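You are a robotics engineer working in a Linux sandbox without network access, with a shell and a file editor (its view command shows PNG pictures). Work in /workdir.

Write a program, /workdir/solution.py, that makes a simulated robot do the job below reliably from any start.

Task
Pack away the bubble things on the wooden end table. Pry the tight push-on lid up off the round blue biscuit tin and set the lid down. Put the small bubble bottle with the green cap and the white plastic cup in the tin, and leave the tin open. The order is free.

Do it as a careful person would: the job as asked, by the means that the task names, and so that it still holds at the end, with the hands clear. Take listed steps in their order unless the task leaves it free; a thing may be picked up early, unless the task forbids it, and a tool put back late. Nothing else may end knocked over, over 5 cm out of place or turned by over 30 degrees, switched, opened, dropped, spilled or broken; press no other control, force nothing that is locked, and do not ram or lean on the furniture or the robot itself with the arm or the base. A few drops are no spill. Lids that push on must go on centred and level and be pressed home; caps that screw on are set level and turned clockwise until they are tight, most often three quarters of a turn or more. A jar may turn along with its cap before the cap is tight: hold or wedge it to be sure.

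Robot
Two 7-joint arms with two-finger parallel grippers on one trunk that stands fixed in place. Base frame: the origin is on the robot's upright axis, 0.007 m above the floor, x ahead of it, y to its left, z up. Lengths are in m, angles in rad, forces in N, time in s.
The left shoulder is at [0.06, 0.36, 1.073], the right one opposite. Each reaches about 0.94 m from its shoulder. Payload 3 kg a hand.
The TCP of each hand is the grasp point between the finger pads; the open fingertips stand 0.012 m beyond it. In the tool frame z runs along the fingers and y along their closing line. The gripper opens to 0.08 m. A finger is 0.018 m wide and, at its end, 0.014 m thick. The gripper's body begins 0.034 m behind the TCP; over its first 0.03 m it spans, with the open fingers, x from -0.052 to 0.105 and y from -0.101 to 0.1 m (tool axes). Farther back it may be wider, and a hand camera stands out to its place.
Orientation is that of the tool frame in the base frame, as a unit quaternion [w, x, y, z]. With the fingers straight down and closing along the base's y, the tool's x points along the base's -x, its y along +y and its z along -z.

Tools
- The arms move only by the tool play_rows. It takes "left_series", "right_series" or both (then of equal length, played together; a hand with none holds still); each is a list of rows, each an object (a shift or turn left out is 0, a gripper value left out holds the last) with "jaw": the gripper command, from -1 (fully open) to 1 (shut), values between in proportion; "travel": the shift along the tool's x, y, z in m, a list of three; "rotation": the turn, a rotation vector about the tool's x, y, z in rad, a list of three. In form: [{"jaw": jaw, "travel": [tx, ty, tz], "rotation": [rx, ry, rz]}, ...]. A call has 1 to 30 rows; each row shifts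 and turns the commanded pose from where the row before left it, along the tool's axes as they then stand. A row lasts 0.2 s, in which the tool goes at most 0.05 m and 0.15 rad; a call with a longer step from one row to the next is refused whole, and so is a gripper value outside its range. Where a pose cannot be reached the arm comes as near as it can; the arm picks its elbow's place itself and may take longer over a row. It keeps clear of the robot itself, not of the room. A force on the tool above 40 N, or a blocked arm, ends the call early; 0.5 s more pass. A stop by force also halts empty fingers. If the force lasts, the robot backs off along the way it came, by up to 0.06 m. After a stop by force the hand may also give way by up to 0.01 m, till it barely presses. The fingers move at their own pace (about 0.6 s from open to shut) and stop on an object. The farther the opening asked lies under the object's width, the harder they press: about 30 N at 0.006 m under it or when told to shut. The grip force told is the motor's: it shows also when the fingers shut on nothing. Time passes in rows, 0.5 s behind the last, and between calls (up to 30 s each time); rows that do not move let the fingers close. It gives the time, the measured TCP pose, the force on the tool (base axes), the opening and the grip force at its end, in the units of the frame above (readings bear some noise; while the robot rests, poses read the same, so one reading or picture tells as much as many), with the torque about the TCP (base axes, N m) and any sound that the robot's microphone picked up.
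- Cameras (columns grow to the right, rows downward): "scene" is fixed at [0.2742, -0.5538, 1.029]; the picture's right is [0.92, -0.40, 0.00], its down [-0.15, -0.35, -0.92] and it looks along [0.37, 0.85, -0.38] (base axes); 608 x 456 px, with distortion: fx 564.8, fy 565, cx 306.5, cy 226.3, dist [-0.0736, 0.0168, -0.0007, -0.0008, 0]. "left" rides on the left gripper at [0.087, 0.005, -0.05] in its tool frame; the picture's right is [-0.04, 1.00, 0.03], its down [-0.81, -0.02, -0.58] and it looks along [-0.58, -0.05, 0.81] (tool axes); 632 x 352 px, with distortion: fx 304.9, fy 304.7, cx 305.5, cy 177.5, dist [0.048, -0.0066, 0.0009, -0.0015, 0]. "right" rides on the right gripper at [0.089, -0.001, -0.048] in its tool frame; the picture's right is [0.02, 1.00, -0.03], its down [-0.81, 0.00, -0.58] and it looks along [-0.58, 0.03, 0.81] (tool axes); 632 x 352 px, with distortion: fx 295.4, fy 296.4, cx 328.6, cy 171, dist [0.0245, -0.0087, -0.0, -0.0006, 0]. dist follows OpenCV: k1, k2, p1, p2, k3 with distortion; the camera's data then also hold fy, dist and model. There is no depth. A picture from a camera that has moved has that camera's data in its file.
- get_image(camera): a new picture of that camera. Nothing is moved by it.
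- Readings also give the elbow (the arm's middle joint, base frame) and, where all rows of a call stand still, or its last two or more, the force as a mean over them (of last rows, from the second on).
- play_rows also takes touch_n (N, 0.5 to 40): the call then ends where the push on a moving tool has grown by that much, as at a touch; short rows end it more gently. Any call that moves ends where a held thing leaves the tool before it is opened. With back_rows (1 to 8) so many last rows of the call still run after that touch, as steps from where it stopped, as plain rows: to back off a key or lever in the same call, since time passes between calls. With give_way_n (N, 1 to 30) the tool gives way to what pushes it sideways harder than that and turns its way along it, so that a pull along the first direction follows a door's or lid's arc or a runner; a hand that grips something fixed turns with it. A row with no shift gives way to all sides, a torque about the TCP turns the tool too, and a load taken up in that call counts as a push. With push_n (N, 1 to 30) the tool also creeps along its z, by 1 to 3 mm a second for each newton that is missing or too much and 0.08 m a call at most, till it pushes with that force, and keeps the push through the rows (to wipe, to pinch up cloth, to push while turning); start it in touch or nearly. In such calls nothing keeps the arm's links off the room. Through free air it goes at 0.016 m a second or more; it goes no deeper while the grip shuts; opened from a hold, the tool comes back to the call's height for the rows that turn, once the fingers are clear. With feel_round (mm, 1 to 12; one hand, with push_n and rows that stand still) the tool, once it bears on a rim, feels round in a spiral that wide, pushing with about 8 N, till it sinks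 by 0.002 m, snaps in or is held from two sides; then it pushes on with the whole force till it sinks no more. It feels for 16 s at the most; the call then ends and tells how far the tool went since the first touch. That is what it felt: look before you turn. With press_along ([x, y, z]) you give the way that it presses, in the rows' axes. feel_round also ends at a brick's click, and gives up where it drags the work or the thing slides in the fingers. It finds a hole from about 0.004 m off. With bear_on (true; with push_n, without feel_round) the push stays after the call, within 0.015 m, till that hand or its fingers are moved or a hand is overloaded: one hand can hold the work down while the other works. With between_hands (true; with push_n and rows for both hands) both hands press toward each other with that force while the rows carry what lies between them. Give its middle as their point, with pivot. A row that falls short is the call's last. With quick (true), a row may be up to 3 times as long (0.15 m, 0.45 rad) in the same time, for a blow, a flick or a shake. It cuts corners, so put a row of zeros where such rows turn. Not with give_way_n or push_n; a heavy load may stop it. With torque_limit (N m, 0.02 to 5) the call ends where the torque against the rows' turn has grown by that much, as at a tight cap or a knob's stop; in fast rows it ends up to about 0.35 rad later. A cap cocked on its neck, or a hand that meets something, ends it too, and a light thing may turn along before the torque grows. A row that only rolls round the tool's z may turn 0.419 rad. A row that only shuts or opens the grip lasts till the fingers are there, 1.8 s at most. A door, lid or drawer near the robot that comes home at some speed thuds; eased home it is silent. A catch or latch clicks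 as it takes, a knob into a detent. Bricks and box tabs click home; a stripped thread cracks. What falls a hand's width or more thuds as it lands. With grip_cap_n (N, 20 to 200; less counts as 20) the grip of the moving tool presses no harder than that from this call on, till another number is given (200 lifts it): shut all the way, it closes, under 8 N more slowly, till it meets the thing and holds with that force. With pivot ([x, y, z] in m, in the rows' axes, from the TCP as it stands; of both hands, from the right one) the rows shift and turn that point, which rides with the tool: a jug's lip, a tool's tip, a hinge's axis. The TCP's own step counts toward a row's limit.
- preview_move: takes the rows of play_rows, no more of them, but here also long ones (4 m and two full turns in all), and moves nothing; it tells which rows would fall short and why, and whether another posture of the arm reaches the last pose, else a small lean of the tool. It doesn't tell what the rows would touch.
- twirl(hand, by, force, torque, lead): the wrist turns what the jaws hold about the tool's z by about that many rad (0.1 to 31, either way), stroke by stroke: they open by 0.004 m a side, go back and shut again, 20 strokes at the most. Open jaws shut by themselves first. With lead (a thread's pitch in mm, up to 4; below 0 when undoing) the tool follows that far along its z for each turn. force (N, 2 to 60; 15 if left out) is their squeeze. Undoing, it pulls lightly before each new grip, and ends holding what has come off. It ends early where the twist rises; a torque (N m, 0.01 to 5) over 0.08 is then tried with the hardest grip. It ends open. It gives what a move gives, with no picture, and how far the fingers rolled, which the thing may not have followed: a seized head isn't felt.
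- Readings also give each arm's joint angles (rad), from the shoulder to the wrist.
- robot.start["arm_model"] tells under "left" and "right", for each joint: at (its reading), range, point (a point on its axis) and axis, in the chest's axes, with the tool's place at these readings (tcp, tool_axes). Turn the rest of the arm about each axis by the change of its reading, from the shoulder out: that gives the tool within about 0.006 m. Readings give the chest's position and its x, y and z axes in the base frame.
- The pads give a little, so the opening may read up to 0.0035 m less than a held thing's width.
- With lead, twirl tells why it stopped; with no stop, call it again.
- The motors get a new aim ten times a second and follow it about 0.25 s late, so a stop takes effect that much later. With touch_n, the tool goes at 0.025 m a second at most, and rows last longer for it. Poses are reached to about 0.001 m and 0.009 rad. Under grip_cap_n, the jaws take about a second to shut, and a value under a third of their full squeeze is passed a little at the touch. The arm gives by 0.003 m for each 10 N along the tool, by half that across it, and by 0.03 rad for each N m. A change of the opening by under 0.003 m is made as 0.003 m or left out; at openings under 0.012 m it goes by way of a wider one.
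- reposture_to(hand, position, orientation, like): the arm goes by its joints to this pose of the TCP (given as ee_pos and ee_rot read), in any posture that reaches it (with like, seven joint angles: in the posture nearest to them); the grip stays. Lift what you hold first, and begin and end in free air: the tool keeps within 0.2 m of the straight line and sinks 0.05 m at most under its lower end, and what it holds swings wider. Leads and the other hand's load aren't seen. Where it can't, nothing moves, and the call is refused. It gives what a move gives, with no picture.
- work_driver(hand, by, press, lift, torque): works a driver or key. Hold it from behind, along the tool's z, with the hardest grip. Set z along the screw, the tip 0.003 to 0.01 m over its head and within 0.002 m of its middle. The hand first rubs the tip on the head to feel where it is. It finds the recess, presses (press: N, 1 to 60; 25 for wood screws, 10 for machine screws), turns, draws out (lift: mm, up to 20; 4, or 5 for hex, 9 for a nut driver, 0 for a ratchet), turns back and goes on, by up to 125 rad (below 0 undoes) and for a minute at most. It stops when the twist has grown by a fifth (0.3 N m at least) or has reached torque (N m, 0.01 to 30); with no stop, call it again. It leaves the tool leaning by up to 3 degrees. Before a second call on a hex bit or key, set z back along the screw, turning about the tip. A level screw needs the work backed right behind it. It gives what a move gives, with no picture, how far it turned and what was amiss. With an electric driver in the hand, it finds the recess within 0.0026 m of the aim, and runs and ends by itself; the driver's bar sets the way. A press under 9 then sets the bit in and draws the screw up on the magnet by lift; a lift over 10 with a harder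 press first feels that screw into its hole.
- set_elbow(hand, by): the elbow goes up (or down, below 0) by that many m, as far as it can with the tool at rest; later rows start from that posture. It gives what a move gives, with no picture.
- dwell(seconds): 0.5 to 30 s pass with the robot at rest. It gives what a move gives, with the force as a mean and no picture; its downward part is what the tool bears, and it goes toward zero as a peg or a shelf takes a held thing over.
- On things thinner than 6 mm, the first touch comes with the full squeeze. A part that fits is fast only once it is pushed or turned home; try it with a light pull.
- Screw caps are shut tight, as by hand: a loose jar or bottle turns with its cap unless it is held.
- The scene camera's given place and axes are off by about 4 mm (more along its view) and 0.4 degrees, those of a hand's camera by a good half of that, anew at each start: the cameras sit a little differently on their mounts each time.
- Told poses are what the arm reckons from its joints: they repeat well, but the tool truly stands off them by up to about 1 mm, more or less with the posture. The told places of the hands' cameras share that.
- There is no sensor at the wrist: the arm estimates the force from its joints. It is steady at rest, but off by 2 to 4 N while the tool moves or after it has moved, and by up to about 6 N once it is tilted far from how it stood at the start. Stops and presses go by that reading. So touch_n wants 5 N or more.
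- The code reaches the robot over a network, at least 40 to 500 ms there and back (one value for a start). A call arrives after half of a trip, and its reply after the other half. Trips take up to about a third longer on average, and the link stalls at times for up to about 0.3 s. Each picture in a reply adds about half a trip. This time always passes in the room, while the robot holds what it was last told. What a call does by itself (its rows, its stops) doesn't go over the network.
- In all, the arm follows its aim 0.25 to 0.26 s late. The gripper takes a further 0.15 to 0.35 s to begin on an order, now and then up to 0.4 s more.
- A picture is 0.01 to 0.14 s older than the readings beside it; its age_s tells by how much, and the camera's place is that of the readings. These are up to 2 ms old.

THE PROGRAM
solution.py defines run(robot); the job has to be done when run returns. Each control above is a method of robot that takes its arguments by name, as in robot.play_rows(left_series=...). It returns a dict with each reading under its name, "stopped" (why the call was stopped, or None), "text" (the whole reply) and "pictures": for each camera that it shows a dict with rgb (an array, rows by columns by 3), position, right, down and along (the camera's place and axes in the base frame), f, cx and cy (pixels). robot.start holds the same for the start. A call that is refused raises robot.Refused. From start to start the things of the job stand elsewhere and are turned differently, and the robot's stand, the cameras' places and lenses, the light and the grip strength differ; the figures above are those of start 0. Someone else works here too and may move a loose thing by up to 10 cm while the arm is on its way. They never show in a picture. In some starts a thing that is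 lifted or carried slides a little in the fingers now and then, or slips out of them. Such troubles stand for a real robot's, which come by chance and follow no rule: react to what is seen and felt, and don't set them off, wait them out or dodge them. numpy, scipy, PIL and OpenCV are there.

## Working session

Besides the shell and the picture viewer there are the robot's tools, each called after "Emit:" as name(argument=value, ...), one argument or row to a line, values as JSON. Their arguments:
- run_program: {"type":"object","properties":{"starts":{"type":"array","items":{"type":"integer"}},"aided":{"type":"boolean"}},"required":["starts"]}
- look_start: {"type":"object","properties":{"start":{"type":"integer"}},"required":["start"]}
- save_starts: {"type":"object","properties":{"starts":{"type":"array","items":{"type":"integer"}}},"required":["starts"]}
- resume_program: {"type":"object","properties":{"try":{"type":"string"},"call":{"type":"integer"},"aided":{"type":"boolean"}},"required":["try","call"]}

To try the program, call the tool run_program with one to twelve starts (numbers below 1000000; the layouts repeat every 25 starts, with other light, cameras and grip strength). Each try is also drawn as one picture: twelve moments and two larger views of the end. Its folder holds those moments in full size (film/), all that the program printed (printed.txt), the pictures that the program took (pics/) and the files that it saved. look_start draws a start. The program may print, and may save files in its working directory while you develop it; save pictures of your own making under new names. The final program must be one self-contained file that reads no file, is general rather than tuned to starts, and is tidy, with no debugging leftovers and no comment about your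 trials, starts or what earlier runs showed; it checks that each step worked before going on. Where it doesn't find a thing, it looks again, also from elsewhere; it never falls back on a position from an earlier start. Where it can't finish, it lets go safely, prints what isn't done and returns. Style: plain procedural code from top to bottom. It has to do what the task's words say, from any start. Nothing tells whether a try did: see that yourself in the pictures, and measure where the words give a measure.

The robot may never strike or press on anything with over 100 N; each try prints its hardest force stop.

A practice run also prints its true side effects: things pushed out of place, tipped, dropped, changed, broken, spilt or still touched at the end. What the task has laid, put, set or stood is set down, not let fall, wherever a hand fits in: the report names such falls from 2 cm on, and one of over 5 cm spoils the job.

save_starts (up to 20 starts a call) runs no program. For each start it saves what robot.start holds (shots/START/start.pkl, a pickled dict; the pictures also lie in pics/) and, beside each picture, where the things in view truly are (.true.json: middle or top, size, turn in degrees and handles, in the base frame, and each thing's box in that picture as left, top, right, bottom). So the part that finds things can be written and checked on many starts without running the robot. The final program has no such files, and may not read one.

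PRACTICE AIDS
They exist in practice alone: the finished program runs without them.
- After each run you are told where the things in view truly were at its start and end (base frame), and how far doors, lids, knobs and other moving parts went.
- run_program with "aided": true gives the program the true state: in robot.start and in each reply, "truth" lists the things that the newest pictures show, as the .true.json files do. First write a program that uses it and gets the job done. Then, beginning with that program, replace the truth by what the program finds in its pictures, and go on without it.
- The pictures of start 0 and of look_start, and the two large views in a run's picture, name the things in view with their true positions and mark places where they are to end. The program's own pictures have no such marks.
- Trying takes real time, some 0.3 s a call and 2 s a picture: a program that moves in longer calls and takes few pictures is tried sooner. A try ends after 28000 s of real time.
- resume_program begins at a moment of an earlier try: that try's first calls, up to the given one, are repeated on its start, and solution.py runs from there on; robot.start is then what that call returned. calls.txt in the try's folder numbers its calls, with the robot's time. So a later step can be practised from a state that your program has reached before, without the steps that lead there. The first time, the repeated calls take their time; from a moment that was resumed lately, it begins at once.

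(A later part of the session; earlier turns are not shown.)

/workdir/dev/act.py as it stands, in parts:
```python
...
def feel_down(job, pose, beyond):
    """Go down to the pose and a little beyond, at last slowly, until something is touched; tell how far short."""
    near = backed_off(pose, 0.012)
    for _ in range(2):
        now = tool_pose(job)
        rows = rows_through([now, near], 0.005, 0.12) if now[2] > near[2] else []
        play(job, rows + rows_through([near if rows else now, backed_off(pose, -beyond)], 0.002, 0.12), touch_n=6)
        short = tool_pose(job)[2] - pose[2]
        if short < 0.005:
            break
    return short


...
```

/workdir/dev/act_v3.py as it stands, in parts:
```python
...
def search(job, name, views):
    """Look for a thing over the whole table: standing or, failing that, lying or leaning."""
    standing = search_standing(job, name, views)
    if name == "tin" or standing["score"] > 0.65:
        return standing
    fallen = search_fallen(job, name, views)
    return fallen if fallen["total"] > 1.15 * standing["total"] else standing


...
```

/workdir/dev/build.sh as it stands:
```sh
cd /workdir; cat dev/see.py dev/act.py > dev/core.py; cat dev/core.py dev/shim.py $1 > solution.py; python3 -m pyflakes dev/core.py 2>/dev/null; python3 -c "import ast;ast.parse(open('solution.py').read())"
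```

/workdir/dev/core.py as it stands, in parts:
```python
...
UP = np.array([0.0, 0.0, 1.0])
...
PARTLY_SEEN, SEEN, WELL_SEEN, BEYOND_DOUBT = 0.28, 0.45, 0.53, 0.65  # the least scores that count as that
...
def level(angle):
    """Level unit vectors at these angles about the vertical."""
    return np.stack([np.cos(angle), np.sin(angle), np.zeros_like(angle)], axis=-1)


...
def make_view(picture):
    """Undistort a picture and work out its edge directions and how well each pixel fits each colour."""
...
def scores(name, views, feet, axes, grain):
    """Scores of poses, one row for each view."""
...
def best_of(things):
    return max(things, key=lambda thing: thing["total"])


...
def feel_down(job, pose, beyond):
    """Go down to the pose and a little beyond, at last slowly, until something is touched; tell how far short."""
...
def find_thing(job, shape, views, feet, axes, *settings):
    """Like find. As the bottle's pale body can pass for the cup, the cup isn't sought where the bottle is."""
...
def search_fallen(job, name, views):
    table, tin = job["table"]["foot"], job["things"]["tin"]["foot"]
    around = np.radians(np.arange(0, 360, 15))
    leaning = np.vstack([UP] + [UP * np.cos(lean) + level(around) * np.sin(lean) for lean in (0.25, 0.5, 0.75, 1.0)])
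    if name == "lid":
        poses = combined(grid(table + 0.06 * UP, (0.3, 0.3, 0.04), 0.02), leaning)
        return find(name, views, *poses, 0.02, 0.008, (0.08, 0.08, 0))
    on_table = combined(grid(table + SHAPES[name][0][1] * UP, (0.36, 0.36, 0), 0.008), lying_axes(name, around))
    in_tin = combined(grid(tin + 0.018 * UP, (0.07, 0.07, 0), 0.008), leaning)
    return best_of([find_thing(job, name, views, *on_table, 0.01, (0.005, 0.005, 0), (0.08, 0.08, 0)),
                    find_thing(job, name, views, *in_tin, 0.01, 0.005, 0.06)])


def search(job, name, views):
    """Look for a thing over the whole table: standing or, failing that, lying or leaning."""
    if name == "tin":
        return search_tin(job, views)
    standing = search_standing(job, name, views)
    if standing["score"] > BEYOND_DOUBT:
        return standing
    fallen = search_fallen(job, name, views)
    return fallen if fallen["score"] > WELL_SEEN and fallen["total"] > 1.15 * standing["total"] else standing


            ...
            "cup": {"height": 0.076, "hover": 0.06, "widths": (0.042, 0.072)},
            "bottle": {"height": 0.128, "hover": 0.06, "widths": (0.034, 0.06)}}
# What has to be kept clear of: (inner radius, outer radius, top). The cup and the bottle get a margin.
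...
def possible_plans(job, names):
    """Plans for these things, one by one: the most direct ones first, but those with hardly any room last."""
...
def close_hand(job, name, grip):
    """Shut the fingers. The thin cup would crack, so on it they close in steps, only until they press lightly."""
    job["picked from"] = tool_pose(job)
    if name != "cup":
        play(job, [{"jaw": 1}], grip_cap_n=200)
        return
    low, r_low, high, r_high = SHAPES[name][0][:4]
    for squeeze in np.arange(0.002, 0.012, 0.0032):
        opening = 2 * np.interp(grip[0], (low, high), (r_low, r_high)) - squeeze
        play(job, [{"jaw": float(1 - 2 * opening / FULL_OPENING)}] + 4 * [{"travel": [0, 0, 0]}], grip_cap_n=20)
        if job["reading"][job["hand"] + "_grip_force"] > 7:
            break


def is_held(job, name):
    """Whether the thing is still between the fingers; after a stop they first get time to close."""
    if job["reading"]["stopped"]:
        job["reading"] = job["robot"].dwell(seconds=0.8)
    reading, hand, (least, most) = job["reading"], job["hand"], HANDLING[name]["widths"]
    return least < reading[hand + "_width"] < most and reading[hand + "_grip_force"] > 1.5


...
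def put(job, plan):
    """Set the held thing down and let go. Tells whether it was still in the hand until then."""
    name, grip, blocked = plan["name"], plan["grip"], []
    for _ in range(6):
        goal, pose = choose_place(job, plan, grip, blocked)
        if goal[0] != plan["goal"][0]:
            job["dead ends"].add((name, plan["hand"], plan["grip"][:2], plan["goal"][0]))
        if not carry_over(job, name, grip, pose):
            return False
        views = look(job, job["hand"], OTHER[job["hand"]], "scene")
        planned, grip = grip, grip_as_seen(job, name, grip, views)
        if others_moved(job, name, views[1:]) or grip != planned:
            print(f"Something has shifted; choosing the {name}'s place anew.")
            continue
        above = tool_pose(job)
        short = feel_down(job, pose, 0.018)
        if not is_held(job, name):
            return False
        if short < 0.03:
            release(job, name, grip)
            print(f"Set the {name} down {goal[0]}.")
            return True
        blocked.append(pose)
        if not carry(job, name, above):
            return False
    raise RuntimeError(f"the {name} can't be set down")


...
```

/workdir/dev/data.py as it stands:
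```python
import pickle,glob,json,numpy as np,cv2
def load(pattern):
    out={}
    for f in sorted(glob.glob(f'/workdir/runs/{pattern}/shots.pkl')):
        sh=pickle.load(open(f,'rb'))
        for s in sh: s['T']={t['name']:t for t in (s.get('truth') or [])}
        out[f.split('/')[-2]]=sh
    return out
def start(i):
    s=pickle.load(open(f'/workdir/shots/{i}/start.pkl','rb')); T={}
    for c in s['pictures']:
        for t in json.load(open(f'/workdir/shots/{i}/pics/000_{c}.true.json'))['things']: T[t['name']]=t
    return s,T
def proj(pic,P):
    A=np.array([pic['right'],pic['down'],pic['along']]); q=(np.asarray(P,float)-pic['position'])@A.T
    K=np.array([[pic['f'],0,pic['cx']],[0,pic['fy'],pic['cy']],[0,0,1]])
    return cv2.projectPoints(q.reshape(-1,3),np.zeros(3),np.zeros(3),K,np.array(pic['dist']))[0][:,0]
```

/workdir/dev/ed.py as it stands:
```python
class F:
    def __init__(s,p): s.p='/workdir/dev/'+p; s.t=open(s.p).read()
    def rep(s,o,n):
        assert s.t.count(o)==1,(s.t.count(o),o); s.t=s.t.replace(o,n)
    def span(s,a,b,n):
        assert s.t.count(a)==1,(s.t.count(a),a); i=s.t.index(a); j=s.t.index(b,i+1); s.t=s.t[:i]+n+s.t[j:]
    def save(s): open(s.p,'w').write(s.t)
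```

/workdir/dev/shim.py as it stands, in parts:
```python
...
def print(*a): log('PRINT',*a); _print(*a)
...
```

View /workdir/dev/z.png

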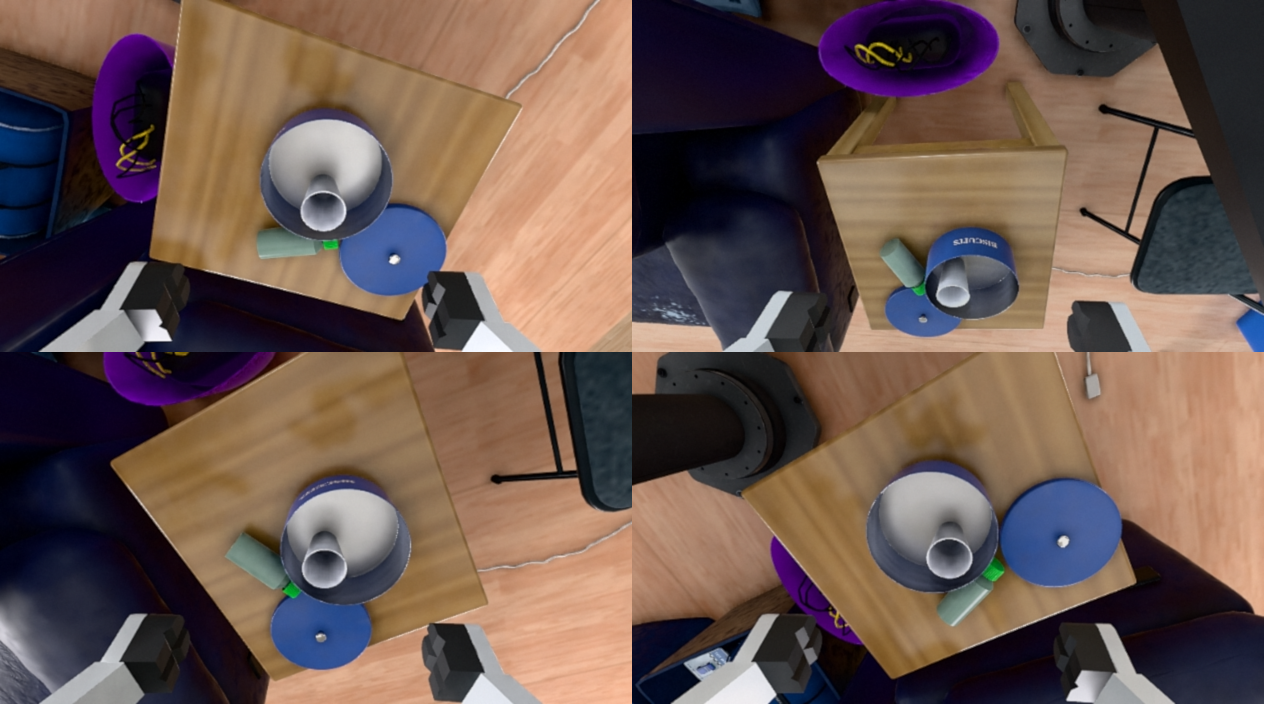

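```bash
cd /workdir && python3 - <<'E'
import sys; sys.path.insert(0,'dev')
from ed import F
a=F('act.py')
a.rep('return fallen if fallen["score"] > WELL_SEEN and fallen["total"] > 1.15 * standing["total"] else standing',
      'return fallen if fallen["total"] > 1.15 * standing["total"] else standing')
a.rep('''    return best_of([find_thing(job, name, views, *on_table, 0.01, (0.005, 0.005, 0), (0.08, 0.08, 0)),
                    find_thing(job, name, views, *in_tin, 0.01, 0.005, 0.06)])
''','''    outside = find_thing(job, name, views, *on_table, 0.01, (0.005, 0.005, 0), (0.08, 0.08, 0))
    inside = find_thing(job, name, views, *in_tin, 0.01, 0.005, 0.06)
    return best_of([outside, inside]) if inside["score"] > WELL_SEEN else outside
''')
a.rep('''        short = feel_down(job, pose, 0.018)
        if not is_held(job, name):
            return False
''','''        short = feel_down(job, pose, 0.008)
        if short > 0.005 and not is_held(job, name):
            return False
''')
a.rep('"_grip_force"] > 7:','"_grip_force"] > 8:')
a.rep('"bottle": {"height": 0.128,','"bottle": {"height": 0.125,')
a.save()
E
bash dev/build.sh; cat > dev/t16.py <<'E'
import sys,pickle; sys.path.insert(0,'/workdir/dev')
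from core import *
np.set_printoptions(precision=3,suppress=True,linewidth=200)
S=pickle.load(open('/workdir/runs/032_start422/shots.pkl','rb'))[-5:]
V=[make_view(s['pic']) for s in S]
job={'hand':'left','misses':[],'dead ends':set(),'unseen':[],'table':{'foot':np.array([.64,.18,.538]),'axis':level(np.radians(-33.))},'things':{'tin':{'foot':np.array([.599,.209,.538]),'axis':UP},'lid':{'foot':np.array([.802,.285,.538]),'axis':UP},'cup':{'foot':np.array([.638,.195,.542]),'axis':UP}}}
for v in (V[:3],V):
    b=job['things']['bottle']=search(job,'bottle',v); print(b,scores('bottle',v,b['foot'][None],b['axis'],.003).T)
print(next(possible_plans(job,['bottle']),None))
E
python3 dev/t16.py; python3 dev/mc.py plain 25 FAIL
```

```text
{'shape': 'bottle', 'foot': array([0.702, 0.058, 0.566]), 'axis': array([0.147, 0.989, 0.   ]), 'score': np.float64(0.5127701001701794), 'total': np.float64(1.363668518989317)} [[0.338 0.522 0.504]]
{'shape': 'bottle', 'foot': array([0.703, 0.057, 0.566]), 'axis': array([0.144, 0.99 , 0.   ]), 'score': np.float64(0.5231620031324995), 'total': np.float64(2.372768895739482)} [[0.342 0.531 0.486 0.515 0.498]]
{'name': 'bottle', 'goal': ('on the table', array([-0.878,  0.479,  0.   ])), 'hand': 'left', 'grip': (0.018, np.float64(-1.8325957145940461), 0.008), 'pick': {'pose': array([ 0.705,  0.073,  0.574, -1.715,  0.262, -0.   ]), 'foot': array([0.703, 0.057, 0.566]), 'spin': np.float64(-3.141592653589793), 'room': np.float64(0.011279093688982195), 'merit': np.float64(-0.0015063073328428767)}, 'place': {'pose': array([ 0.525,  0.026,  0.574, -0.454,  0.258,  0.181]), 'foot': array([0.54 , 0.02 , 0.566]), 'spin': np.float64(2.9670597283903604), 'room': np.float64(0.007174718334924231), 'merit': np.float64(-0.0024434124380290183)}, 'room': np.float64(0.007174718334924231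), 'merit': np.float64(-0.001430842380746992)}

{'FAIL': 0, '>lie': 0, 'bot>tab': 0, 'cup>tab': 0} 25
```

```bash
cd /workdir && python3 - <<'E'
import sys; sys.path.insert(0,'dev')
from ed import F
a=F('act.py')
a.rep('''        if short < 0.005:
            break
    return short''','''        if short < 0.005 or "left the tool" in str(job["reading"]["stopped"]):
            break
    return short''')
a.save()
E
bash dev/build.sh; python3 dev/mc.py mcup 100 FAIL; cat dev/see.py dev/act.py > solution.py; awk 'length>120{print FNR": "length}' solution.py
```

```text
{'FAIL': 0, '>lie': 0, 'bot>tab': 0, 'cup>tab': 0} 100
```

Emit:
run_program(
  starts=[1008,1012,1013,1014,1015,1016,1017,1018,1019,1020,1021,1022],
)

```text
start 1008: the program ran to its end; ended at 117 s after 93 calls; force stops 0; side effects: none; picture: runs/033_start1008/film.png
truly, at the start (base frame, m): biscuit tin middle [0.58, 0.114, 0.572], turned -45.0 degrees; bubble bottle middle [0.698, 0.017, 0.597], turned 161.0 degrees; plastic cup middle [0.701, -0.118, 0.575], turned 31.0 degrees; lid middle [0.58, 0.114, 0.617], turned -45.0 degrees; bubble bottle cap middle [0.698, 0.017, 0.657], turned 161.0 degrees
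truly, at the end (base frame, m): biscuit tin middle [0.58, 0.114, 0.572], turned -45.0 degrees; bubble bottle middle [0.625, 0.115, 0.601], turned 171.0 degrees; plastic cup middle [0.546, 0.089, 0.579], turned -20.0 degrees; bubble bottle cap middle [0.625, 0.115, 0.661], turned 171.0 degrees
truly, parts that move: recliner sofa door side release lever turns from 0 (shut) to 35 (open) degrees: -0 at the start, -0 to -0 on the way, -0 at the end
Set the lid down on the table.
Set the cup down in the tin.
Set the bottle down in the tin.
Done: the lid lies on the table, and the cup and the bottle stand in the open tin.

start 1012: the program ran to its end; ended at 139 s after 99 calls; force stops 0; side effects: none; picture: runs/033_start1012/film.png
truly, at the start (base frame, m): biscuit tin middle [0.572, 0.192, 0.575], turned -40.0 degrees; bubble bottle middle [0.728, 0.149, 0.6], turned 56.0 degrees; plastic cup middle [0.706, 0.003, 0.578], turned -11.0 degrees; bubble bottle cap middle [0.728, 0.149, 0.66], turned 56.0 degrees; lid middle [0.572, 0.192, 0.62], turned -40.0 degrees
truly, at the end (base frame, m): biscuit tin middle [0.572, 0.193, 0.575], turned -40.0 degrees; bubble bottle middle [0.617, 0.174, 0.604], turned 56.0 degrees; plastic cup middle [0.535, 0.203, 0.582], turned 1.0 degrees; bubble bottle cap middle [0.617, 0.174, 0.664], turned 56.0 degrees; lid middle [0.389, 0.09, 0.549], turned -39.0 degrees
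Set the lid down on the table.
The cup isn't where it was seen; looking again.
Set the cup down in the tin.
Set the bottle down in the tin.
Done: the lid lies on the table, and the cup and the bottle stand in the open tin.

start 1013: the program ran to its end; ended at 125 s after 89 calls; force stops 0; side effects: none; picture: runs/033_start1013/film.png
truly, at the start (base frame, m): biscuit tin middle [0.627, 0.215, 0.567], turned -40.0 degrees; bubble bottle middle [0.724, 0.034, 0.592], turned 111.0 degrees; plastic cup middle [0.588, -0.023, 0.569], turned -77.0 degrees; bubble bottle cap middle [0.724, 0.034, 0.652], turned 111.0 degrees; lid middle [0.627, 0.215, 0.612], turned -40.0 degrees
truly, at the end (base frame, m): biscuit tin middle [0.626, 0.214, 0.567], turned -39.0 degrees; bubble bottle middle [0.59, 0.246, 0.596], turned 130.0 degrees; plastic cup middle [0.665, 0.198, 0.573], turned 13.0 degrees; bubble bottle cap middle [0.59, 0.246, 0.656], turned 130.0 degrees
Set the lid down on the table.
Set the cup down in the tin.
Set the bottle down in the tin.
Done: the lid lies on the table, and the cup and the bottle stand in the open tin.

start 1014: the program ran to its end; ended at 113 s after 90 calls; force stops 0; side effects: none; picture: runs/033_start1014/film.png
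truly, at the start (base frame, m): biscuit tin middle [0.58, 0.113, 0.572], turned -45.0 degrees; bubble bottle middle [0.808, 0.071, 0.598], turned 18.0 degrees; plastic cup middle [0.593, -0.108, 0.575], turned 74.0 degrees; bubble bottle cap middle [0.808, 0.071, 0.658], turned 18.0 degrees; lid middle [0.58, 0.113, 0.618], turned -45.0 degrees
truly, at the end (base frame, m): biscuit tin middle [0.58, 0.113, 0.572], turned -45.0 degrees; bubble bottle middle [0.533, 0.127, 0.602], turned 7.0 degrees; plastic cup middle [0.614, 0.098, 0.579], turned 94.0 degrees; bubble bottle cap middle [0.533, 0.127, 0.662], turned 7.0 degrees; lid middle [0.388, 0.021, 0.547], turned -105.0 degrees
truly, parts that move: recliner sofa door side release lever turns from 0 (shut) to 35 (open) degrees: -0 at the start, -0 to -0 on the way, -0 at the end
Set the lid down on the table.
Set the cup down in the tin.
Set the bottle down in the tin.
Done: the lid lies on the table, and the cup and the bottle stand in the open tin.

start 1015: the program ran to its end; ended at 124 s after 89 calls; force stops 0; side effects: none; picture: runs/033_start1015/film.png
truly, at the start (base frame, m): biscuit tin middle [0.599, 0.102, 0.567], turned -47.0 degrees; bubble bottle middle [0.748, -0.113, 0.593], turned -21.0 degrees; plastic cup middle [0.598, -0.121, 0.57], turned 61.0 degrees; lid middle [0.599, 0.102, 0.613], turned -47.0 degrees; bubble bottle cap middle [0.748, -0.113, 0.653], turned -21.0 degrees
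truly, at the end (base frame, m): biscuit tin middle [0.599, 0.103, 0.567], turned -47.0 degrees; bubble bottle middle [0.553, 0.085, 0.597], turned 40.0 degrees; plastic cup middle [0.639, 0.086, 0.574], turned 81.0 degrees; bubble bottle cap middle [0.553, 0.085, 0.657], turned 40.0 degrees
truly, parts that move: recliner sofa door side release lever turns from 0 (shut) to 35 (open) degrees: -0 at the start, -0 to -0 on the way, -0 at the end
Set the lid down on the table.
Set the cup down in the tin.
Set the bottle down in the tin.
Done: the lid lies on the table, and the cup and the bottle stand in the open tin.

start 1016: the program ran to its end; ended at 148 s after 92 calls; force stops 0; side effects: none; picture: runs/033_start1016/film.png
truly, at the start (base frame, m): biscuit tin middle [0.65, 0.186, 0.567], turned -39.0 degrees; bubble bottle middle [0.584, -0.04, 0.593], turned 95.0 degrees; plastic cup middle [0.706, -0.125, 0.57], turned -69.0 degrees; bubble bottle cap middle [0.584, -0.04, 0.653], turned 95.0 degrees; lid middle [0.65, 0.186, 0.613], turned -39.0 degrees
truly, at the end (base frame, m): biscuit tin middle [0.65, 0.186, 0.567], turned -39.0 degrees; bubble bottle middle [0.697, 0.202, 0.597], turned 174.0 degrees; plastic cup middle [0.618, 0.16, 0.574], turned 61.0 degrees; bubble bottle cap middle [0.697, 0.202, 0.657], turned 174.0 degrees; lid middle [0.466, 0.077, 0.542], turned -99.0 degrees
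Set the lid down on the table.
Set the cup down in the tin.
Set the bottle down in the tin.
Done: the lid lies on the table, and the cup and the bottle stand in the open tin.

start 1017: the program ran to its end; ended at 154 s after 90 calls; force stops 0; side effects: none; picture: runs/033_start1017/film.png
truly, at the start (base frame, m): biscuit tin middle [0.616, 0.222, 0.57], turned -40.0 degrees; bubble bottle middle [0.788, 0.178, 0.595], turned 44.0 degrees; plastic cup middle [0.733, -0.027, 0.572], turned -131.0 degrees; bubble bottle cap middle [0.788, 0.178, 0.655], turned 44.0 degrees; lid middle [0.616, 0.222, 0.615], turned -40.0 degrees
truly, at the end (base frame, m): biscuit tin middle [0.616, 0.221, 0.57], turned -40.0 degrees; bubble bottle middle [0.663, 0.233, 0.599], turned 43.0 degrees; plastic cup middle [0.586, 0.19, 0.576], turned -101.0 degrees; bubble bottle cap middle [0.663, 0.233, 0.659], turned 43.0 degrees
truly, parts that move: recliner sofa door side release lever turns from 0 (shut) to 35 (open) degrees: -0 at the start, -0 to -0 on the way, -0 at the end
Set the lid down on the table.
Set the cup down in the tin.
Set the bottle down in the tin.
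Done: the lid lies on the table, and the cup and the bottle stand in the open tin.

start 1018: the program ran to its end; ended at 130 s after 90 calls; force stops 0; side effects: none; picture: runs/033_start1018/film.png
truly, at the start (base frame, m): biscuit tin middle [0.64, 0.17, 0.567], turned -41.0 degrees; bubble bottle middle [0.684, -0.036, 0.592], turned 130.0 degrees; plastic cup middle [0.615, -0.114, 0.57], turned 50.0 degrees; lid middle [0.64, 0.17, 0.612], turned -41.0 degrees; bubble bottle cap middle [0.684, -0.036, 0.652], turned 130.0 degrees
truly, at the end (base frame, m): biscuit tin middle [0.639, 0.169, 0.567], turned -41.0 degrees; bubble bottle middle [0.662, 0.134, 0.596], turned 139.0 degrees; plastic cup middle [0.602, 0.199, 0.574], turned 115.0 degrees; bubble bottle cap middle [0.662, 0.134, 0.656], turned 139.0 degrees
Set the lid down on the table.
Set the bottle down in the tin.
Set the cup down in the tin.
Done: the lid lies on the table, and the cup and the bottle stand in the open tin.

start 1019: the program ran to its end; ended at 126 s after 90 calls; force stops 0; side effects: none; picture: runs/033_start1019/film.png
truly, at the start (base frame, m): biscuit tin middle [0.68, 0.057, 0.57], turned -51.0 degrees; bubble bottle middle [0.771, -0.146, 0.595], turned -29.0 degrees; plastic cup middle [0.585, -0.123, 0.573], turned 63.0 degrees; lid middle [0.68, 0.057, 0.615], turned -51.0 degrees; bubble bottle cap middle [0.771, -0.146, 0.655], turned -29.0 degrees
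truly, at the end (base frame, m): biscuit tin middle [0.68, 0.058, 0.57], turned -51.0 degrees; bubble bottle middle [0.633, 0.041, 0.599], turned -19.0 degrees; plastic cup middle [0.721, 0.043, 0.577], turned 83.0 degrees; bubble bottle cap middle [0.633, 0.041, 0.659], turned -19.0 degrees; lid middle [0.479, -0.009, 0.544], turned -51.0 degrees
Set the lid down on the table.
Set the cup down in the tin.
Set the bottle down in the tin.
Done: the lid lies on the table, and the cup and the bottle stand in the open tin.

start 1020: the program ran to its end; ended at 144 s after 99 calls; force stops 0; side effects: none; picture: runs/033_start1020/film.png
truly, at the start (base frame, m): biscuit tin middle [0.587, 0.128, 0.581], turned -44.0 degrees; bubble bottle middle [0.8, 0.108, 0.606], turned 149.0 degrees; plastic cup middle [0.647, -0.076, 0.584], turned -101.0 degrees; lid middle [0.587, 0.128, 0.626], turned -44.0 degrees; bubble bottle cap middle [0.8, 0.108, 0.666], turned 149.0 degrees
truly, at the end (base frame, m): biscuit tin middle [0.587, 0.129, 0.581], turned -44.0 degrees; bubble bottle middle [0.552, 0.161, 0.61], turned 149.0 degrees; plastic cup middle [0.629, 0.117, 0.588], turned -89.0 degrees; bubble bottle cap middle [0.552, 0.161, 0.67], turned 149.0 degrees
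truly, parts that move: recliner sofa door side release lever turns from 0 (shut) to 35 (open) degrees: -0 at the start, -0 to -0 on the way, -0 at the end
Set the lid down on the table.
The cup isn't where it was seen; looking again.
Set the cup down in the tin.
Set the bottle down in the tin.
Done: the lid lies on the table, and the cup and the bottle stand in the open tin.

start 1021: the program ran to its end; ended at 129 s after 101 calls; force stops 0; side effects: none; picture: runs/033_start1021/film.png
truly, at the start (base frame, m): biscuit tin middle [0.632, 0.079, 0.572], turned -46.0 degrees; bubble bottle middle [0.736, -0.105, 0.597], turned 19.0 degrees; plastic cup middle [0.656, -0.167, 0.574], turned -113.0 degrees; bubble bottle cap middle [0.736, -0.105, 0.657], turned 19.0 degrees; lid middle [0.632, 0.079, 0.617], turned -46.0 degrees
truly, at the end (base frame, m): biscuit tin middle [0.631, 0.078, 0.572], turned -46.0 degrees; bubble bottle middle [0.594, 0.044, 0.601], turned 40.0 degrees; plastic cup middle [0.662, 0.103, 0.578], turned -82.0 degrees; bubble bottle cap middle [0.594, 0.044, 0.661], turned 40.0 degrees; lid middle [0.438, -0.004, 0.546], turned -106.0 degrees
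Set the lid down on the table.
The cup isn't where it was seen; looking again.
Set the cup down in the tin.
Set the bottle down in the tin.
Done: the lid lies on the table, and the cup and the bottle stand in the open tin.

start 1022: the program ran to its end; ended at 112 s after 89 calls; force stops 0; side effects: none; picture: runs/033_start1022/film.png
truly, at the start (base frame, m): biscuit tin middle [0.599, 0.209, 0.577], turned -40.0 degrees; bubble bottle middle [0.704, 0.035, 0.603], turned 76.0 degrees; plastic cup middle [0.598, -0.025, 0.58], turned 153.0 degrees; lid middle [0.599, 0.209, 0.623], turned -40.0 degrees; bubble bottle cap middle [0.704, 0.035, 0.663], turned 76.0 degrees
truly, at the end (base frame, m): biscuit tin middle [0.599, 0.208, 0.577], turned -40.0 degrees; bubble bottle middle [0.564, 0.222, 0.607], turned 86.0 degrees; plastic cup middle [0.639, 0.193, 0.584], turned 154.0 degrees; bubble bottle cap middle [0.564, 0.222, 0.667], turned 86.0 degrees
truly, parts that move: recliner sofa door side release lever turns from 0 (shut) to 35 (open) degrees: -0 at the start, -0 to -0 on the way, -0 at the end
Set the lid down on the table.
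Set the cup down in the tin.
Set the bottle down in the tin.
Done: the lid lies on the table, and the cup and the bottle stand in the open tin.
```

```bash
cd /workdir && cp solution.py dev/final_v2.py && cat > dev/ends.py <<'E'
import sys,glob; from PIL import Image,ImageDraw
ds=sorted(d for p in sys.argv[1:] for d in glob.glob('/workdir/runs/'+p)); n=4
im=Image.new('RGB',(320*n,180*((len(ds)+n-1)//n)))
for i,d in enumerate(ds):
    f=[f for f in sorted(glob.glob(d+'/pics/*.png')) if 'scene' not in f][-2]
    t=Image.open(f).convert('RGB').resize((320,180)); ImageDraw.Draw(t).text((4,4),d.split('start')[-1],fill=(255,255,0)); im.paste(t,(320*(i%n),180*(i//n)))
im.save('/workdir/dev/z.png')
E
python3 dev/ends.py '033*'
```

```text
(no output)
```

View /workdir/dev/z.png

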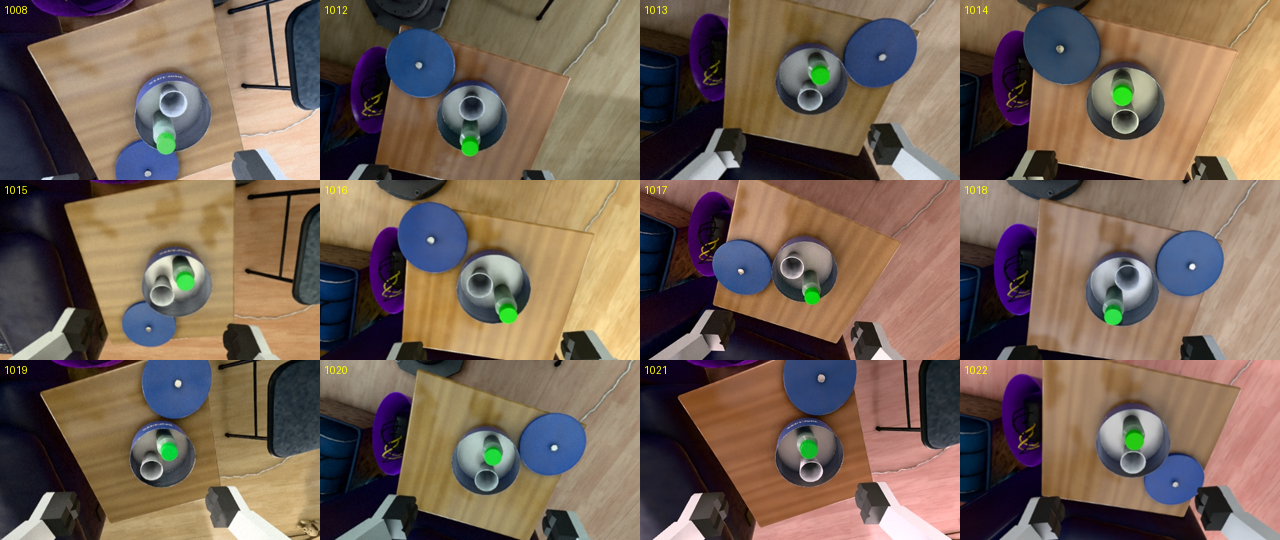

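Emit:
run_program(
  starts=[20023,20024,20025,20026,20027,20028,20029,20030,20031,20032,20034,20035],
)

```text
start 20023: the program ran to its end; ended at 135 s after 92 calls; force stops 0; side effects: none; picture: runs/034_start20023/film.png
truly, at the start (base frame, m): biscuit tin middle [0.596, 0.143, 0.577], turned -44.0 degrees; bubble bottle middle [0.72, -0.001, 0.602], turned -16.0 degrees; plastic cup middle [0.763, 0.078, 0.579], turned -180.0 degrees; lid middle [0.596, 0.143, 0.622], turned -44.0 degrees; bubble bottle cap middle [0.72, -0.001, 0.662], turned -16.0 degrees
truly, at the end (base frame, m): biscuit tin middle [0.596, 0.142, 0.577], turned -44.0 degrees; bubble bottle middle [0.548, 0.162, 0.606], turned -5.0 degrees; plastic cup middle [0.63, 0.13, 0.583], turned -121.0 degrees; bubble bottle cap middle [0.548, 0.162, 0.666], turned -5.0 degrees
truly, parts that move: recliner sofa door side release lever turns from 0 (shut) to 35 (open) degrees: -0 at the start, -0 to -0 on the way, -0 at the end
Set the lid down on the table.
Set the cup down in the tin.
Set the bottle down in the tin.
Done: the lid lies on the table, and the cup and the bottle stand in the open tin.

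start 20024: the program ran to its end; ended at 128 s after 91 calls; force stops 0; side effects: none; picture: runs/034_start20024/film.png
truly, at the start (base frame, m): biscuit tin middle [0.619, 0.048, 0.572], turned -50.0 degrees; bubble bottle middle [0.592, -0.206, 0.598], turned -146.0 degrees; plastic cup middle [0.763, -0.038, 0.575], turned -33.0 degrees; bubble bottle cap middle [0.592, -0.206, 0.658], turned -146.0 degrees; lid middle [0.619, 0.048, 0.618], turned -50.0 degrees
truly, at the end (base frame, m): biscuit tin middle [0.619, 0.049, 0.572], turned -50.0 degrees; bubble bottle middle [0.59, 0.024, 0.602], turned -106.0 degrees; plastic cup middle [0.654, 0.078, 0.579], turned -13.0 degrees; bubble bottle cap middle [0.59, 0.024, 0.662], turned -106.0 degrees
truly, parts that move: recliner sofa door side release lever turns from 0 (shut) to 35 (open) degrees: -0 at the start, -0 to -0 on the way, -0 at the end
Set the lid down on the table.
Set the cup down in the tin.
Set the bottle down in the tin.
Done: the lid lies on the table, and the cup and the bottle stand in the open tin.

start 20025: the program ran to its end; ended at 153 s after 119 calls; force stops 0; side effects: none; picture: runs/034_start20025/film.png
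truly, at the start (base frame, m): biscuit tin middle [0.641, 0.21, 0.565], turned -40.0 degrees; bubble bottle middle [0.579, 0.061, 0.591], turned -77.0 degrees; plastic cup middle [0.65, -0.053, 0.568], turned -81.0 degrees; bubble bottle cap middle [0.579, 0.061, 0.651], turned -77.0 degrees; lid middle [0.641, 0.21, 0.611], turned -40.0 degrees
truly, at the end (base frame, m): biscuit tin middle [0.641, 0.212, 0.565], turned -40.0 degrees; bubble bottle middle [0.687, 0.195, 0.595], turned -57.0 degrees; plastic cup middle [0.606, 0.212, 0.572], turned -30.0 degrees; bubble bottle cap middle [0.687, 0.195, 0.655], turned -57.0 degrees
Set the lid down on the table.
The cup isn't where it was seen; looking again.
Set the cup down in the tin.
The bottle has slipped out of the fingers; looking for it.
Set the bottle down in the tin.
Done: the lid lies on the table, and the cup and the bottle stand in the open tin.

start 20026: the program ran to its end; ended at 133 s after 91 calls; force stops 0; side effects: none; picture: runs/034_start20026/film.png
truly, at the start (base frame, m): biscuit tin middle [0.618, 0.15, 0.581], turned -49.0 degrees; bubble bottle middle [0.69, -0.025, 0.607], turned -136.0 degrees; plastic cup middle [0.636, -0.137, 0.584], turned -59.0 degrees; bubble bottle cap middle [0.69, -0.025, 0.667], turned -136.0 degrees; lid middle [0.618, 0.15, 0.627], turned -49.0 degrees
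truly, at the end (base frame, m): biscuit tin middle [0.618, 0.151, 0.581], turned -49.0 degrees; bubble bottle middle [0.57, 0.169, 0.611], turned -126.0 degrees; plastic cup middle [0.653, 0.141, 0.588], turned -9.0 degrees; bubble bottle cap middle [0.57, 0.169, 0.671], turned -126.0 degrees; lid middle [0.422, 0.084, 0.556], turned -60.0 degrees
Set the lid down on the table.
Set the cup down in the tin.
Set the bottle down in the tin.
Done: the lid lies on the table, and the cup and the bottle stand in the open tin.

start 20027: the program ran to its end; ended at 120 s after 90 calls; force stops 0; side effects: none; picture: runs/034_start20027/film.png
truly, at the start (base frame, m): biscuit tin middle [0.604, 0.137, 0.575], turned -44.0 degrees; bubble bottle middle [0.554, -0.023, 0.6], turned 172.0 degrees; plastic cup middle [0.645, -0.119, 0.578], turned -94.0 degrees; bubble bottle cap middle [0.554, -0.023, 0.66], turned 172.0 degrees; lid middle [0.604, 0.137, 0.62], turned -44.0 degrees
truly, at the end (base frame, m): biscuit tin middle [0.604, 0.136, 0.575], turned -44.0 degrees; bubble bottle middle [0.564, 0.154, 0.604], turned -168.0 degrees; plastic cup middle [0.645, 0.12, 0.582], turned -103.0 degrees; bubble bottle cap middle [0.564, 0.154, 0.664], turned -168.0 degrees
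truly, parts that move: recliner sofa door side release lever turns from 0 (shut) to 35 (open) degrees: -0 at the start, -0 to -0 on the way, -0 at the end
Set the lid down on the table.
Set the cup down in the tin.
Set the bottle down in the tin.
Done: the lid lies on the table, and the cup and the bottle stand in the open tin.

start 20028: the program ran to its end; ended at 139 s after 90 calls; force stops 0; side effects: none; picture: runs/034_start20028/film.png
truly, at the start (base frame, m): biscuit tin middle [0.575, 0.19, 0.569], turned -41.0 degrees; bubble bottle middle [0.784, 0.047, 0.595], turned 103.0 degrees; plastic cup middle [0.634, -0.075, 0.572], turned -145.0 degrees; lid middle [0.575, 0.19, 0.615], turned -41.0 degrees; bubble bottle cap middle [0.784, 0.047, 0.655], turned 103.0 degrees
truly, at the end (base frame, m): biscuit tin middle [0.575, 0.189, 0.569], turned -41.0 degrees; bubble bottle middle [0.527, 0.206, 0.599], turned 103.0 degrees; plastic cup middle [0.61, 0.175, 0.576], turned -123.0 degrees; bubble bottle cap middle [0.527, 0.206, 0.659], turned 103.0 degrees
truly, parts that move: recliner sofa door side release lever turns from 0 (shut) to 35 (open) degrees: -0 at the start, -0 to -0 on the way, -0 at the end
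Set the lid down on the table.
Set the cup down in the tin.
Set the bottle down in the tin.
Done: the lid lies on the table, and the cup and the bottle stand in the open tin.

start 20029: the program ran to its end; ended at 127 s after 90 calls; force stops 0; side effects: none; picture: runs/034_start20029/film.png
truly, at the start (base frame, m): biscuit tin middle [0.615, 0.166, 0.565], turned -47.0 degrees; bubble bottle middle [0.66, 0.006, 0.591], turned -106.0 degrees; plastic cup middle [0.585, -0.028, 0.568], turned 50.0 degrees; lid middle [0.615, 0.166, 0.611], turned -47.0 degrees; bubble bottle cap middle [0.66, 0.006, 0.651], turned -106.0 degrees
truly, at the end (base frame, m): biscuit tin middle [0.614, 0.166, 0.565], turned -46.0 degrees; bubble bottle middle [0.64, 0.139, 0.595], turned -96.0 degrees; plastic cup middle [0.573, 0.176, 0.572], turned 36.0 degrees; bubble bottle cap middle [0.64, 0.139, 0.655], turned -96.0 degrees; lid middle [0.421, 0.094, 0.54], turned -117.0 degrees
Set the lid down on the table.
Set the cup down in the tin.
Set the bottle down in the tin.
Done: the lid lies on the table, and the cup and the bottle stand in the open tin.

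start 20030: the program ran to its end; ended at 145 s after 93 calls; force stops 0; side effects: none; picture: runs/034_start20030/film.png
truly, at the start (base frame, m): biscuit tin middle [0.619, 0.095, 0.582], turned -45.0 degrees; bubble bottle middle [0.666, -0.078, 0.608], turned 72.0 degrees; plastic cup middle [0.677, -0.231, 0.585], turned -161.0 degrees; bubble bottle cap middle [0.666, -0.078, 0.668], turned 72.0 degrees; lid middle [0.619, 0.095, 0.628], turned -45.0 degrees; end table middle [0.658, 0.064, 0.275], turned -38.0 degrees
truly, at the end (base frame, m): biscuit tin middle [0.618, 0.093, 0.582], turned -45.0 degrees; bubble bottle middle [0.58, 0.122, 0.612], turned 82.0 degrees; plastic cup middle [0.639, 0.054, 0.589], turned -124.0 degrees; bubble bottle cap middle [0.58, 0.122, 0.672], turned 82.0 degrees
Set the lid down on the table.
Set the cup down in the tin.
Set the bottle down in the tin.
Done: the lid lies on the table, and the cup and the bottle stand in the open tin.

start 20031: the program ran to its end; ended at 122 s after 100 calls; force stops 0; side effects: none; picture: runs/034_start20031/film.png
truly, at the start (base frame, m): biscuit tin middle [0.569, 0.172, 0.572], turned -42.0 degrees; bubble bottle middle [0.789, 0.064, 0.598], turned -165.0 degrees; plastic cup middle [0.5, -0.072, 0.575], turned 80.0 degrees; lid middle [0.569, 0.172, 0.618], turned -42.0 degrees; bubble bottle cap middle [0.789, 0.064, 0.658], turned -165.0 degrees
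truly, at the end (base frame, m): biscuit tin middle [0.569, 0.172, 0.572], turned -42.0 degrees; bubble bottle middle [0.613, 0.154, 0.602], turned -165.0 degrees; plastic cup middle [0.529, 0.185, 0.579], turned 101.0 degrees; bubble bottle cap middle [0.613, 0.154, 0.662], turned -165.0 degrees
truly, parts that move: recliner sofa door side release lever turns from 0 (shut) to 35 (open) degrees: -0 at the start, -0 to -0 on the way, -0 at the end
Set the lid down on the table.
The cup isn't where it was seen; looking again.
Set the cup down in the tin.
Set the bottle down in the tin.
Done: the lid lies on the table, and the cup and the bottle stand in the open tin.

start 20032: the program ran to its end; ended at 142 s after 92 calls; force stops 0; side effects: none; picture: runs/034_start20032/film.png
truly, at the start (base frame, m): biscuit tin middle [0.636, 0.202, 0.568], turned -39.0 degrees; bubble bottle middle [0.803, 0.285, 0.594], turned -102.0 degrees; plastic cup middle [0.729, -0.097, 0.571], turned -160.0 degrees; lid middle [0.636, 0.202, 0.614], turned -39.0 degrees; bubble bottle cap middle [0.803, 0.285, 0.654], turned -102.0 degrees
truly, at the end (base frame, m): biscuit tin middle [0.637, 0.204, 0.568], turned -39.0 degrees; bubble bottle middle [0.669, 0.229, 0.598], turned -102.0 degrees; plastic cup middle [0.602, 0.173, 0.575], turned -90.0 degrees; bubble bottle cap middle [0.669, 0.229, 0.658], turned -102.0 degrees
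truly, parts that move: recliner sofa door side release lever turns from 0 (shut) to 35 (open) degrees: -0 at the start, -0 to -0 on the way, -0 at the end
Set the lid down on the table.
Set the cup down in the tin.
Set the bottle down in the tin.
Done: the lid lies on the table, and the cup and the bottle stand in the open tin.

start 20034: the program ran to its end; ended at 127 s after 99 calls; force stops 0; side effects: none; picture: runs/034_start20034/film.png
truly, at the start (base frame, m): biscuit tin middle [0.535, -0.349, 0.566], turned -90.0 degrees; bubble bottle middle [0.7, -0.509, 0.592], turned -100.0 degrees; plastic cup middle [0.578, -0.506, 0.569], turned -138.0 degrees; lid middle [0.535, -0.349, 0.612], turned -90.0 degrees; bubble bottle cap middle [0.7, -0.509, 0.652], turned -100.0 degrees
truly, at the end (base frame, m): biscuit tin middle [0.535, -0.347, 0.566], turned -90.0 degrees; bubble bottle middle [0.487, -0.365, 0.596], turned -90.0 degrees; plastic cup middle [0.57, -0.346, 0.573], turned -120.0 degrees; bubble bottle cap middle [0.487, -0.365, 0.656], turned -90.0 degrees; lid middle [0.417, -0.535, 0.54], turned -120.0 degrees
truly, parts that move: recliner sofa door side release lever turns from 0 (shut) to 35 (open) degrees: -0 at the start, -0 to -0 on the way, -0 at the end
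Set the lid down on the table.
The cup isn't where it was seen; looking again.
Set the cup down in the tin.
Set the bottle down in the tin.
Done: the lid lies on the table, and the cup and the bottle stand in the open tin.

start 20035: the program ran to its end; ended at 125 s after 90 calls; force stops 0; side effects: none; picture: runs/034_start20035/film.png
truly, at the start (base frame, m): biscuit tin middle [0.635, 0.137, 0.566], turned -50.0 degrees; bubble bottle middle [0.719, -0.007, 0.592], turned 86.0 degrees; plastic cup middle [0.669, -0.154, 0.569], turned 29.0 degrees; lid middle [0.635, 0.137, 0.612], turned -50.0 degrees; bubble bottle cap middle [0.719, -0.007, 0.652], turned 86.0 degrees
truly, at the end (base frame, m): biscuit tin middle [0.635, 0.137, 0.566], turned -50.0 degrees; bubble bottle middle [0.685, 0.154, 0.596], turned 96.0 degrees; plastic cup middle [0.603, 0.113, 0.573], turned 60.0 degrees; bubble bottle cap middle [0.685, 0.154, 0.656], turned 96.0 degrees; lid middle [0.436, 0.07, 0.541], turned -60.0 degrees
Set the lid down on the table.
Set the cup down in the tin.
Set the bottle down in the tin.
Done: the lid lies on the table, and the cup and the bottle stand in the open tin.
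```

```bash
cd /workdir && python3 dev/ends.py '034*' && python3 - <<'E'
import ast,re
src=open('/workdir/solution.py').read(); t=ast.parse(src)
names=[n.name for n in t.body if isinstance(n,ast.FunctionDef)]+[x.id for n in t.body if isinstance(n,ast.Assign) for x in ast.walk(n.targets[0]) if isinstance(x,ast.Name)]
print('unused:',[n for n in names if len(re.findall(r'\b'+n+r'\b',src))<2])
for f in [n for n in t.body if isinstance(n,ast.FunctionDef)]:
    st={x.id for x in ast.walk(f) if isinstance(x,ast.Name) and isinstance(x.ctx,ast.Store)}|{a.arg for a in f.args.args}
    ld={x.id for x in ast.walk(f) if isinstance(x,ast.Name) and isinstance(x.ctx,ast.Load)}
    if st-ld-{'_'}: print(f.name,st-ld)
print(re.findall(r'truth|open\(|pickle|imwrite|\.save',src))
E
grep -n '#' solution.py | cut -c1-170; wc -l solution.py
```

```text
unused: []
colour_votes {'r_high', '_'}
[]
12:# Sizes of the things, in m.
17:# A shape is a stack of bands: (low, radius there, high, radius there, colour, upper end).
18:# The upper end is "open" (a rim), "shut" (a face of the band's colour) or "covered" by the next band.
24:    "cup's rim": [(0.088, 0.0333, 0.090, 0.0335, "white", "open")],  # all that shows of it in the tin
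26:PARTLY_SEEN, SEEN, WELL_SEEN, BEYOND_DOUBT = 0.28, 0.45, 0.53, 0.65  # the least scores that count as that
29:# ---------------------------------------------------------------- seeing
214:# ---------------------------------------------------------------- moving
215:# A pose of the tool is (x, y, z, yaw, pitch, roll), with the three angles counted from fingers straight down.
220:ARM_LENGTH = 0.717  # from the shoulder to the wrist
222:TRAVEL_HEIGHT = 0.24  # over the table, the hand is clear of all that stands on it
331:# ---------------------------------------------------------------- surveying
333:SWINGS = (0.0, 0.8, -0.8)  # the sides from which the table is looked at in turn
471:# ---------------------------------------------------------------- planning
472:# A grip is (height, angle, short): how far above the thing's foot the fingers aim, how far they slant to its axis,
473:# and how far short of that aim they stay. A goal is (place, axis): where the thing is to be set down, and how.
478:# What has to be kept clear of: (inner radius, outer radius, top). The cup and the bottle get a margin.
616:    # The hand has to get at it again: from any side if it stands, and by a grip that can stand it up if it lies.
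666:# ---------------------------------------------------------------- handling
748:        # After a finger has met the thing on the way down, the next tries go a little to either side.
905:# ---------------------------------------------------------------- the job
948 solution.py
```

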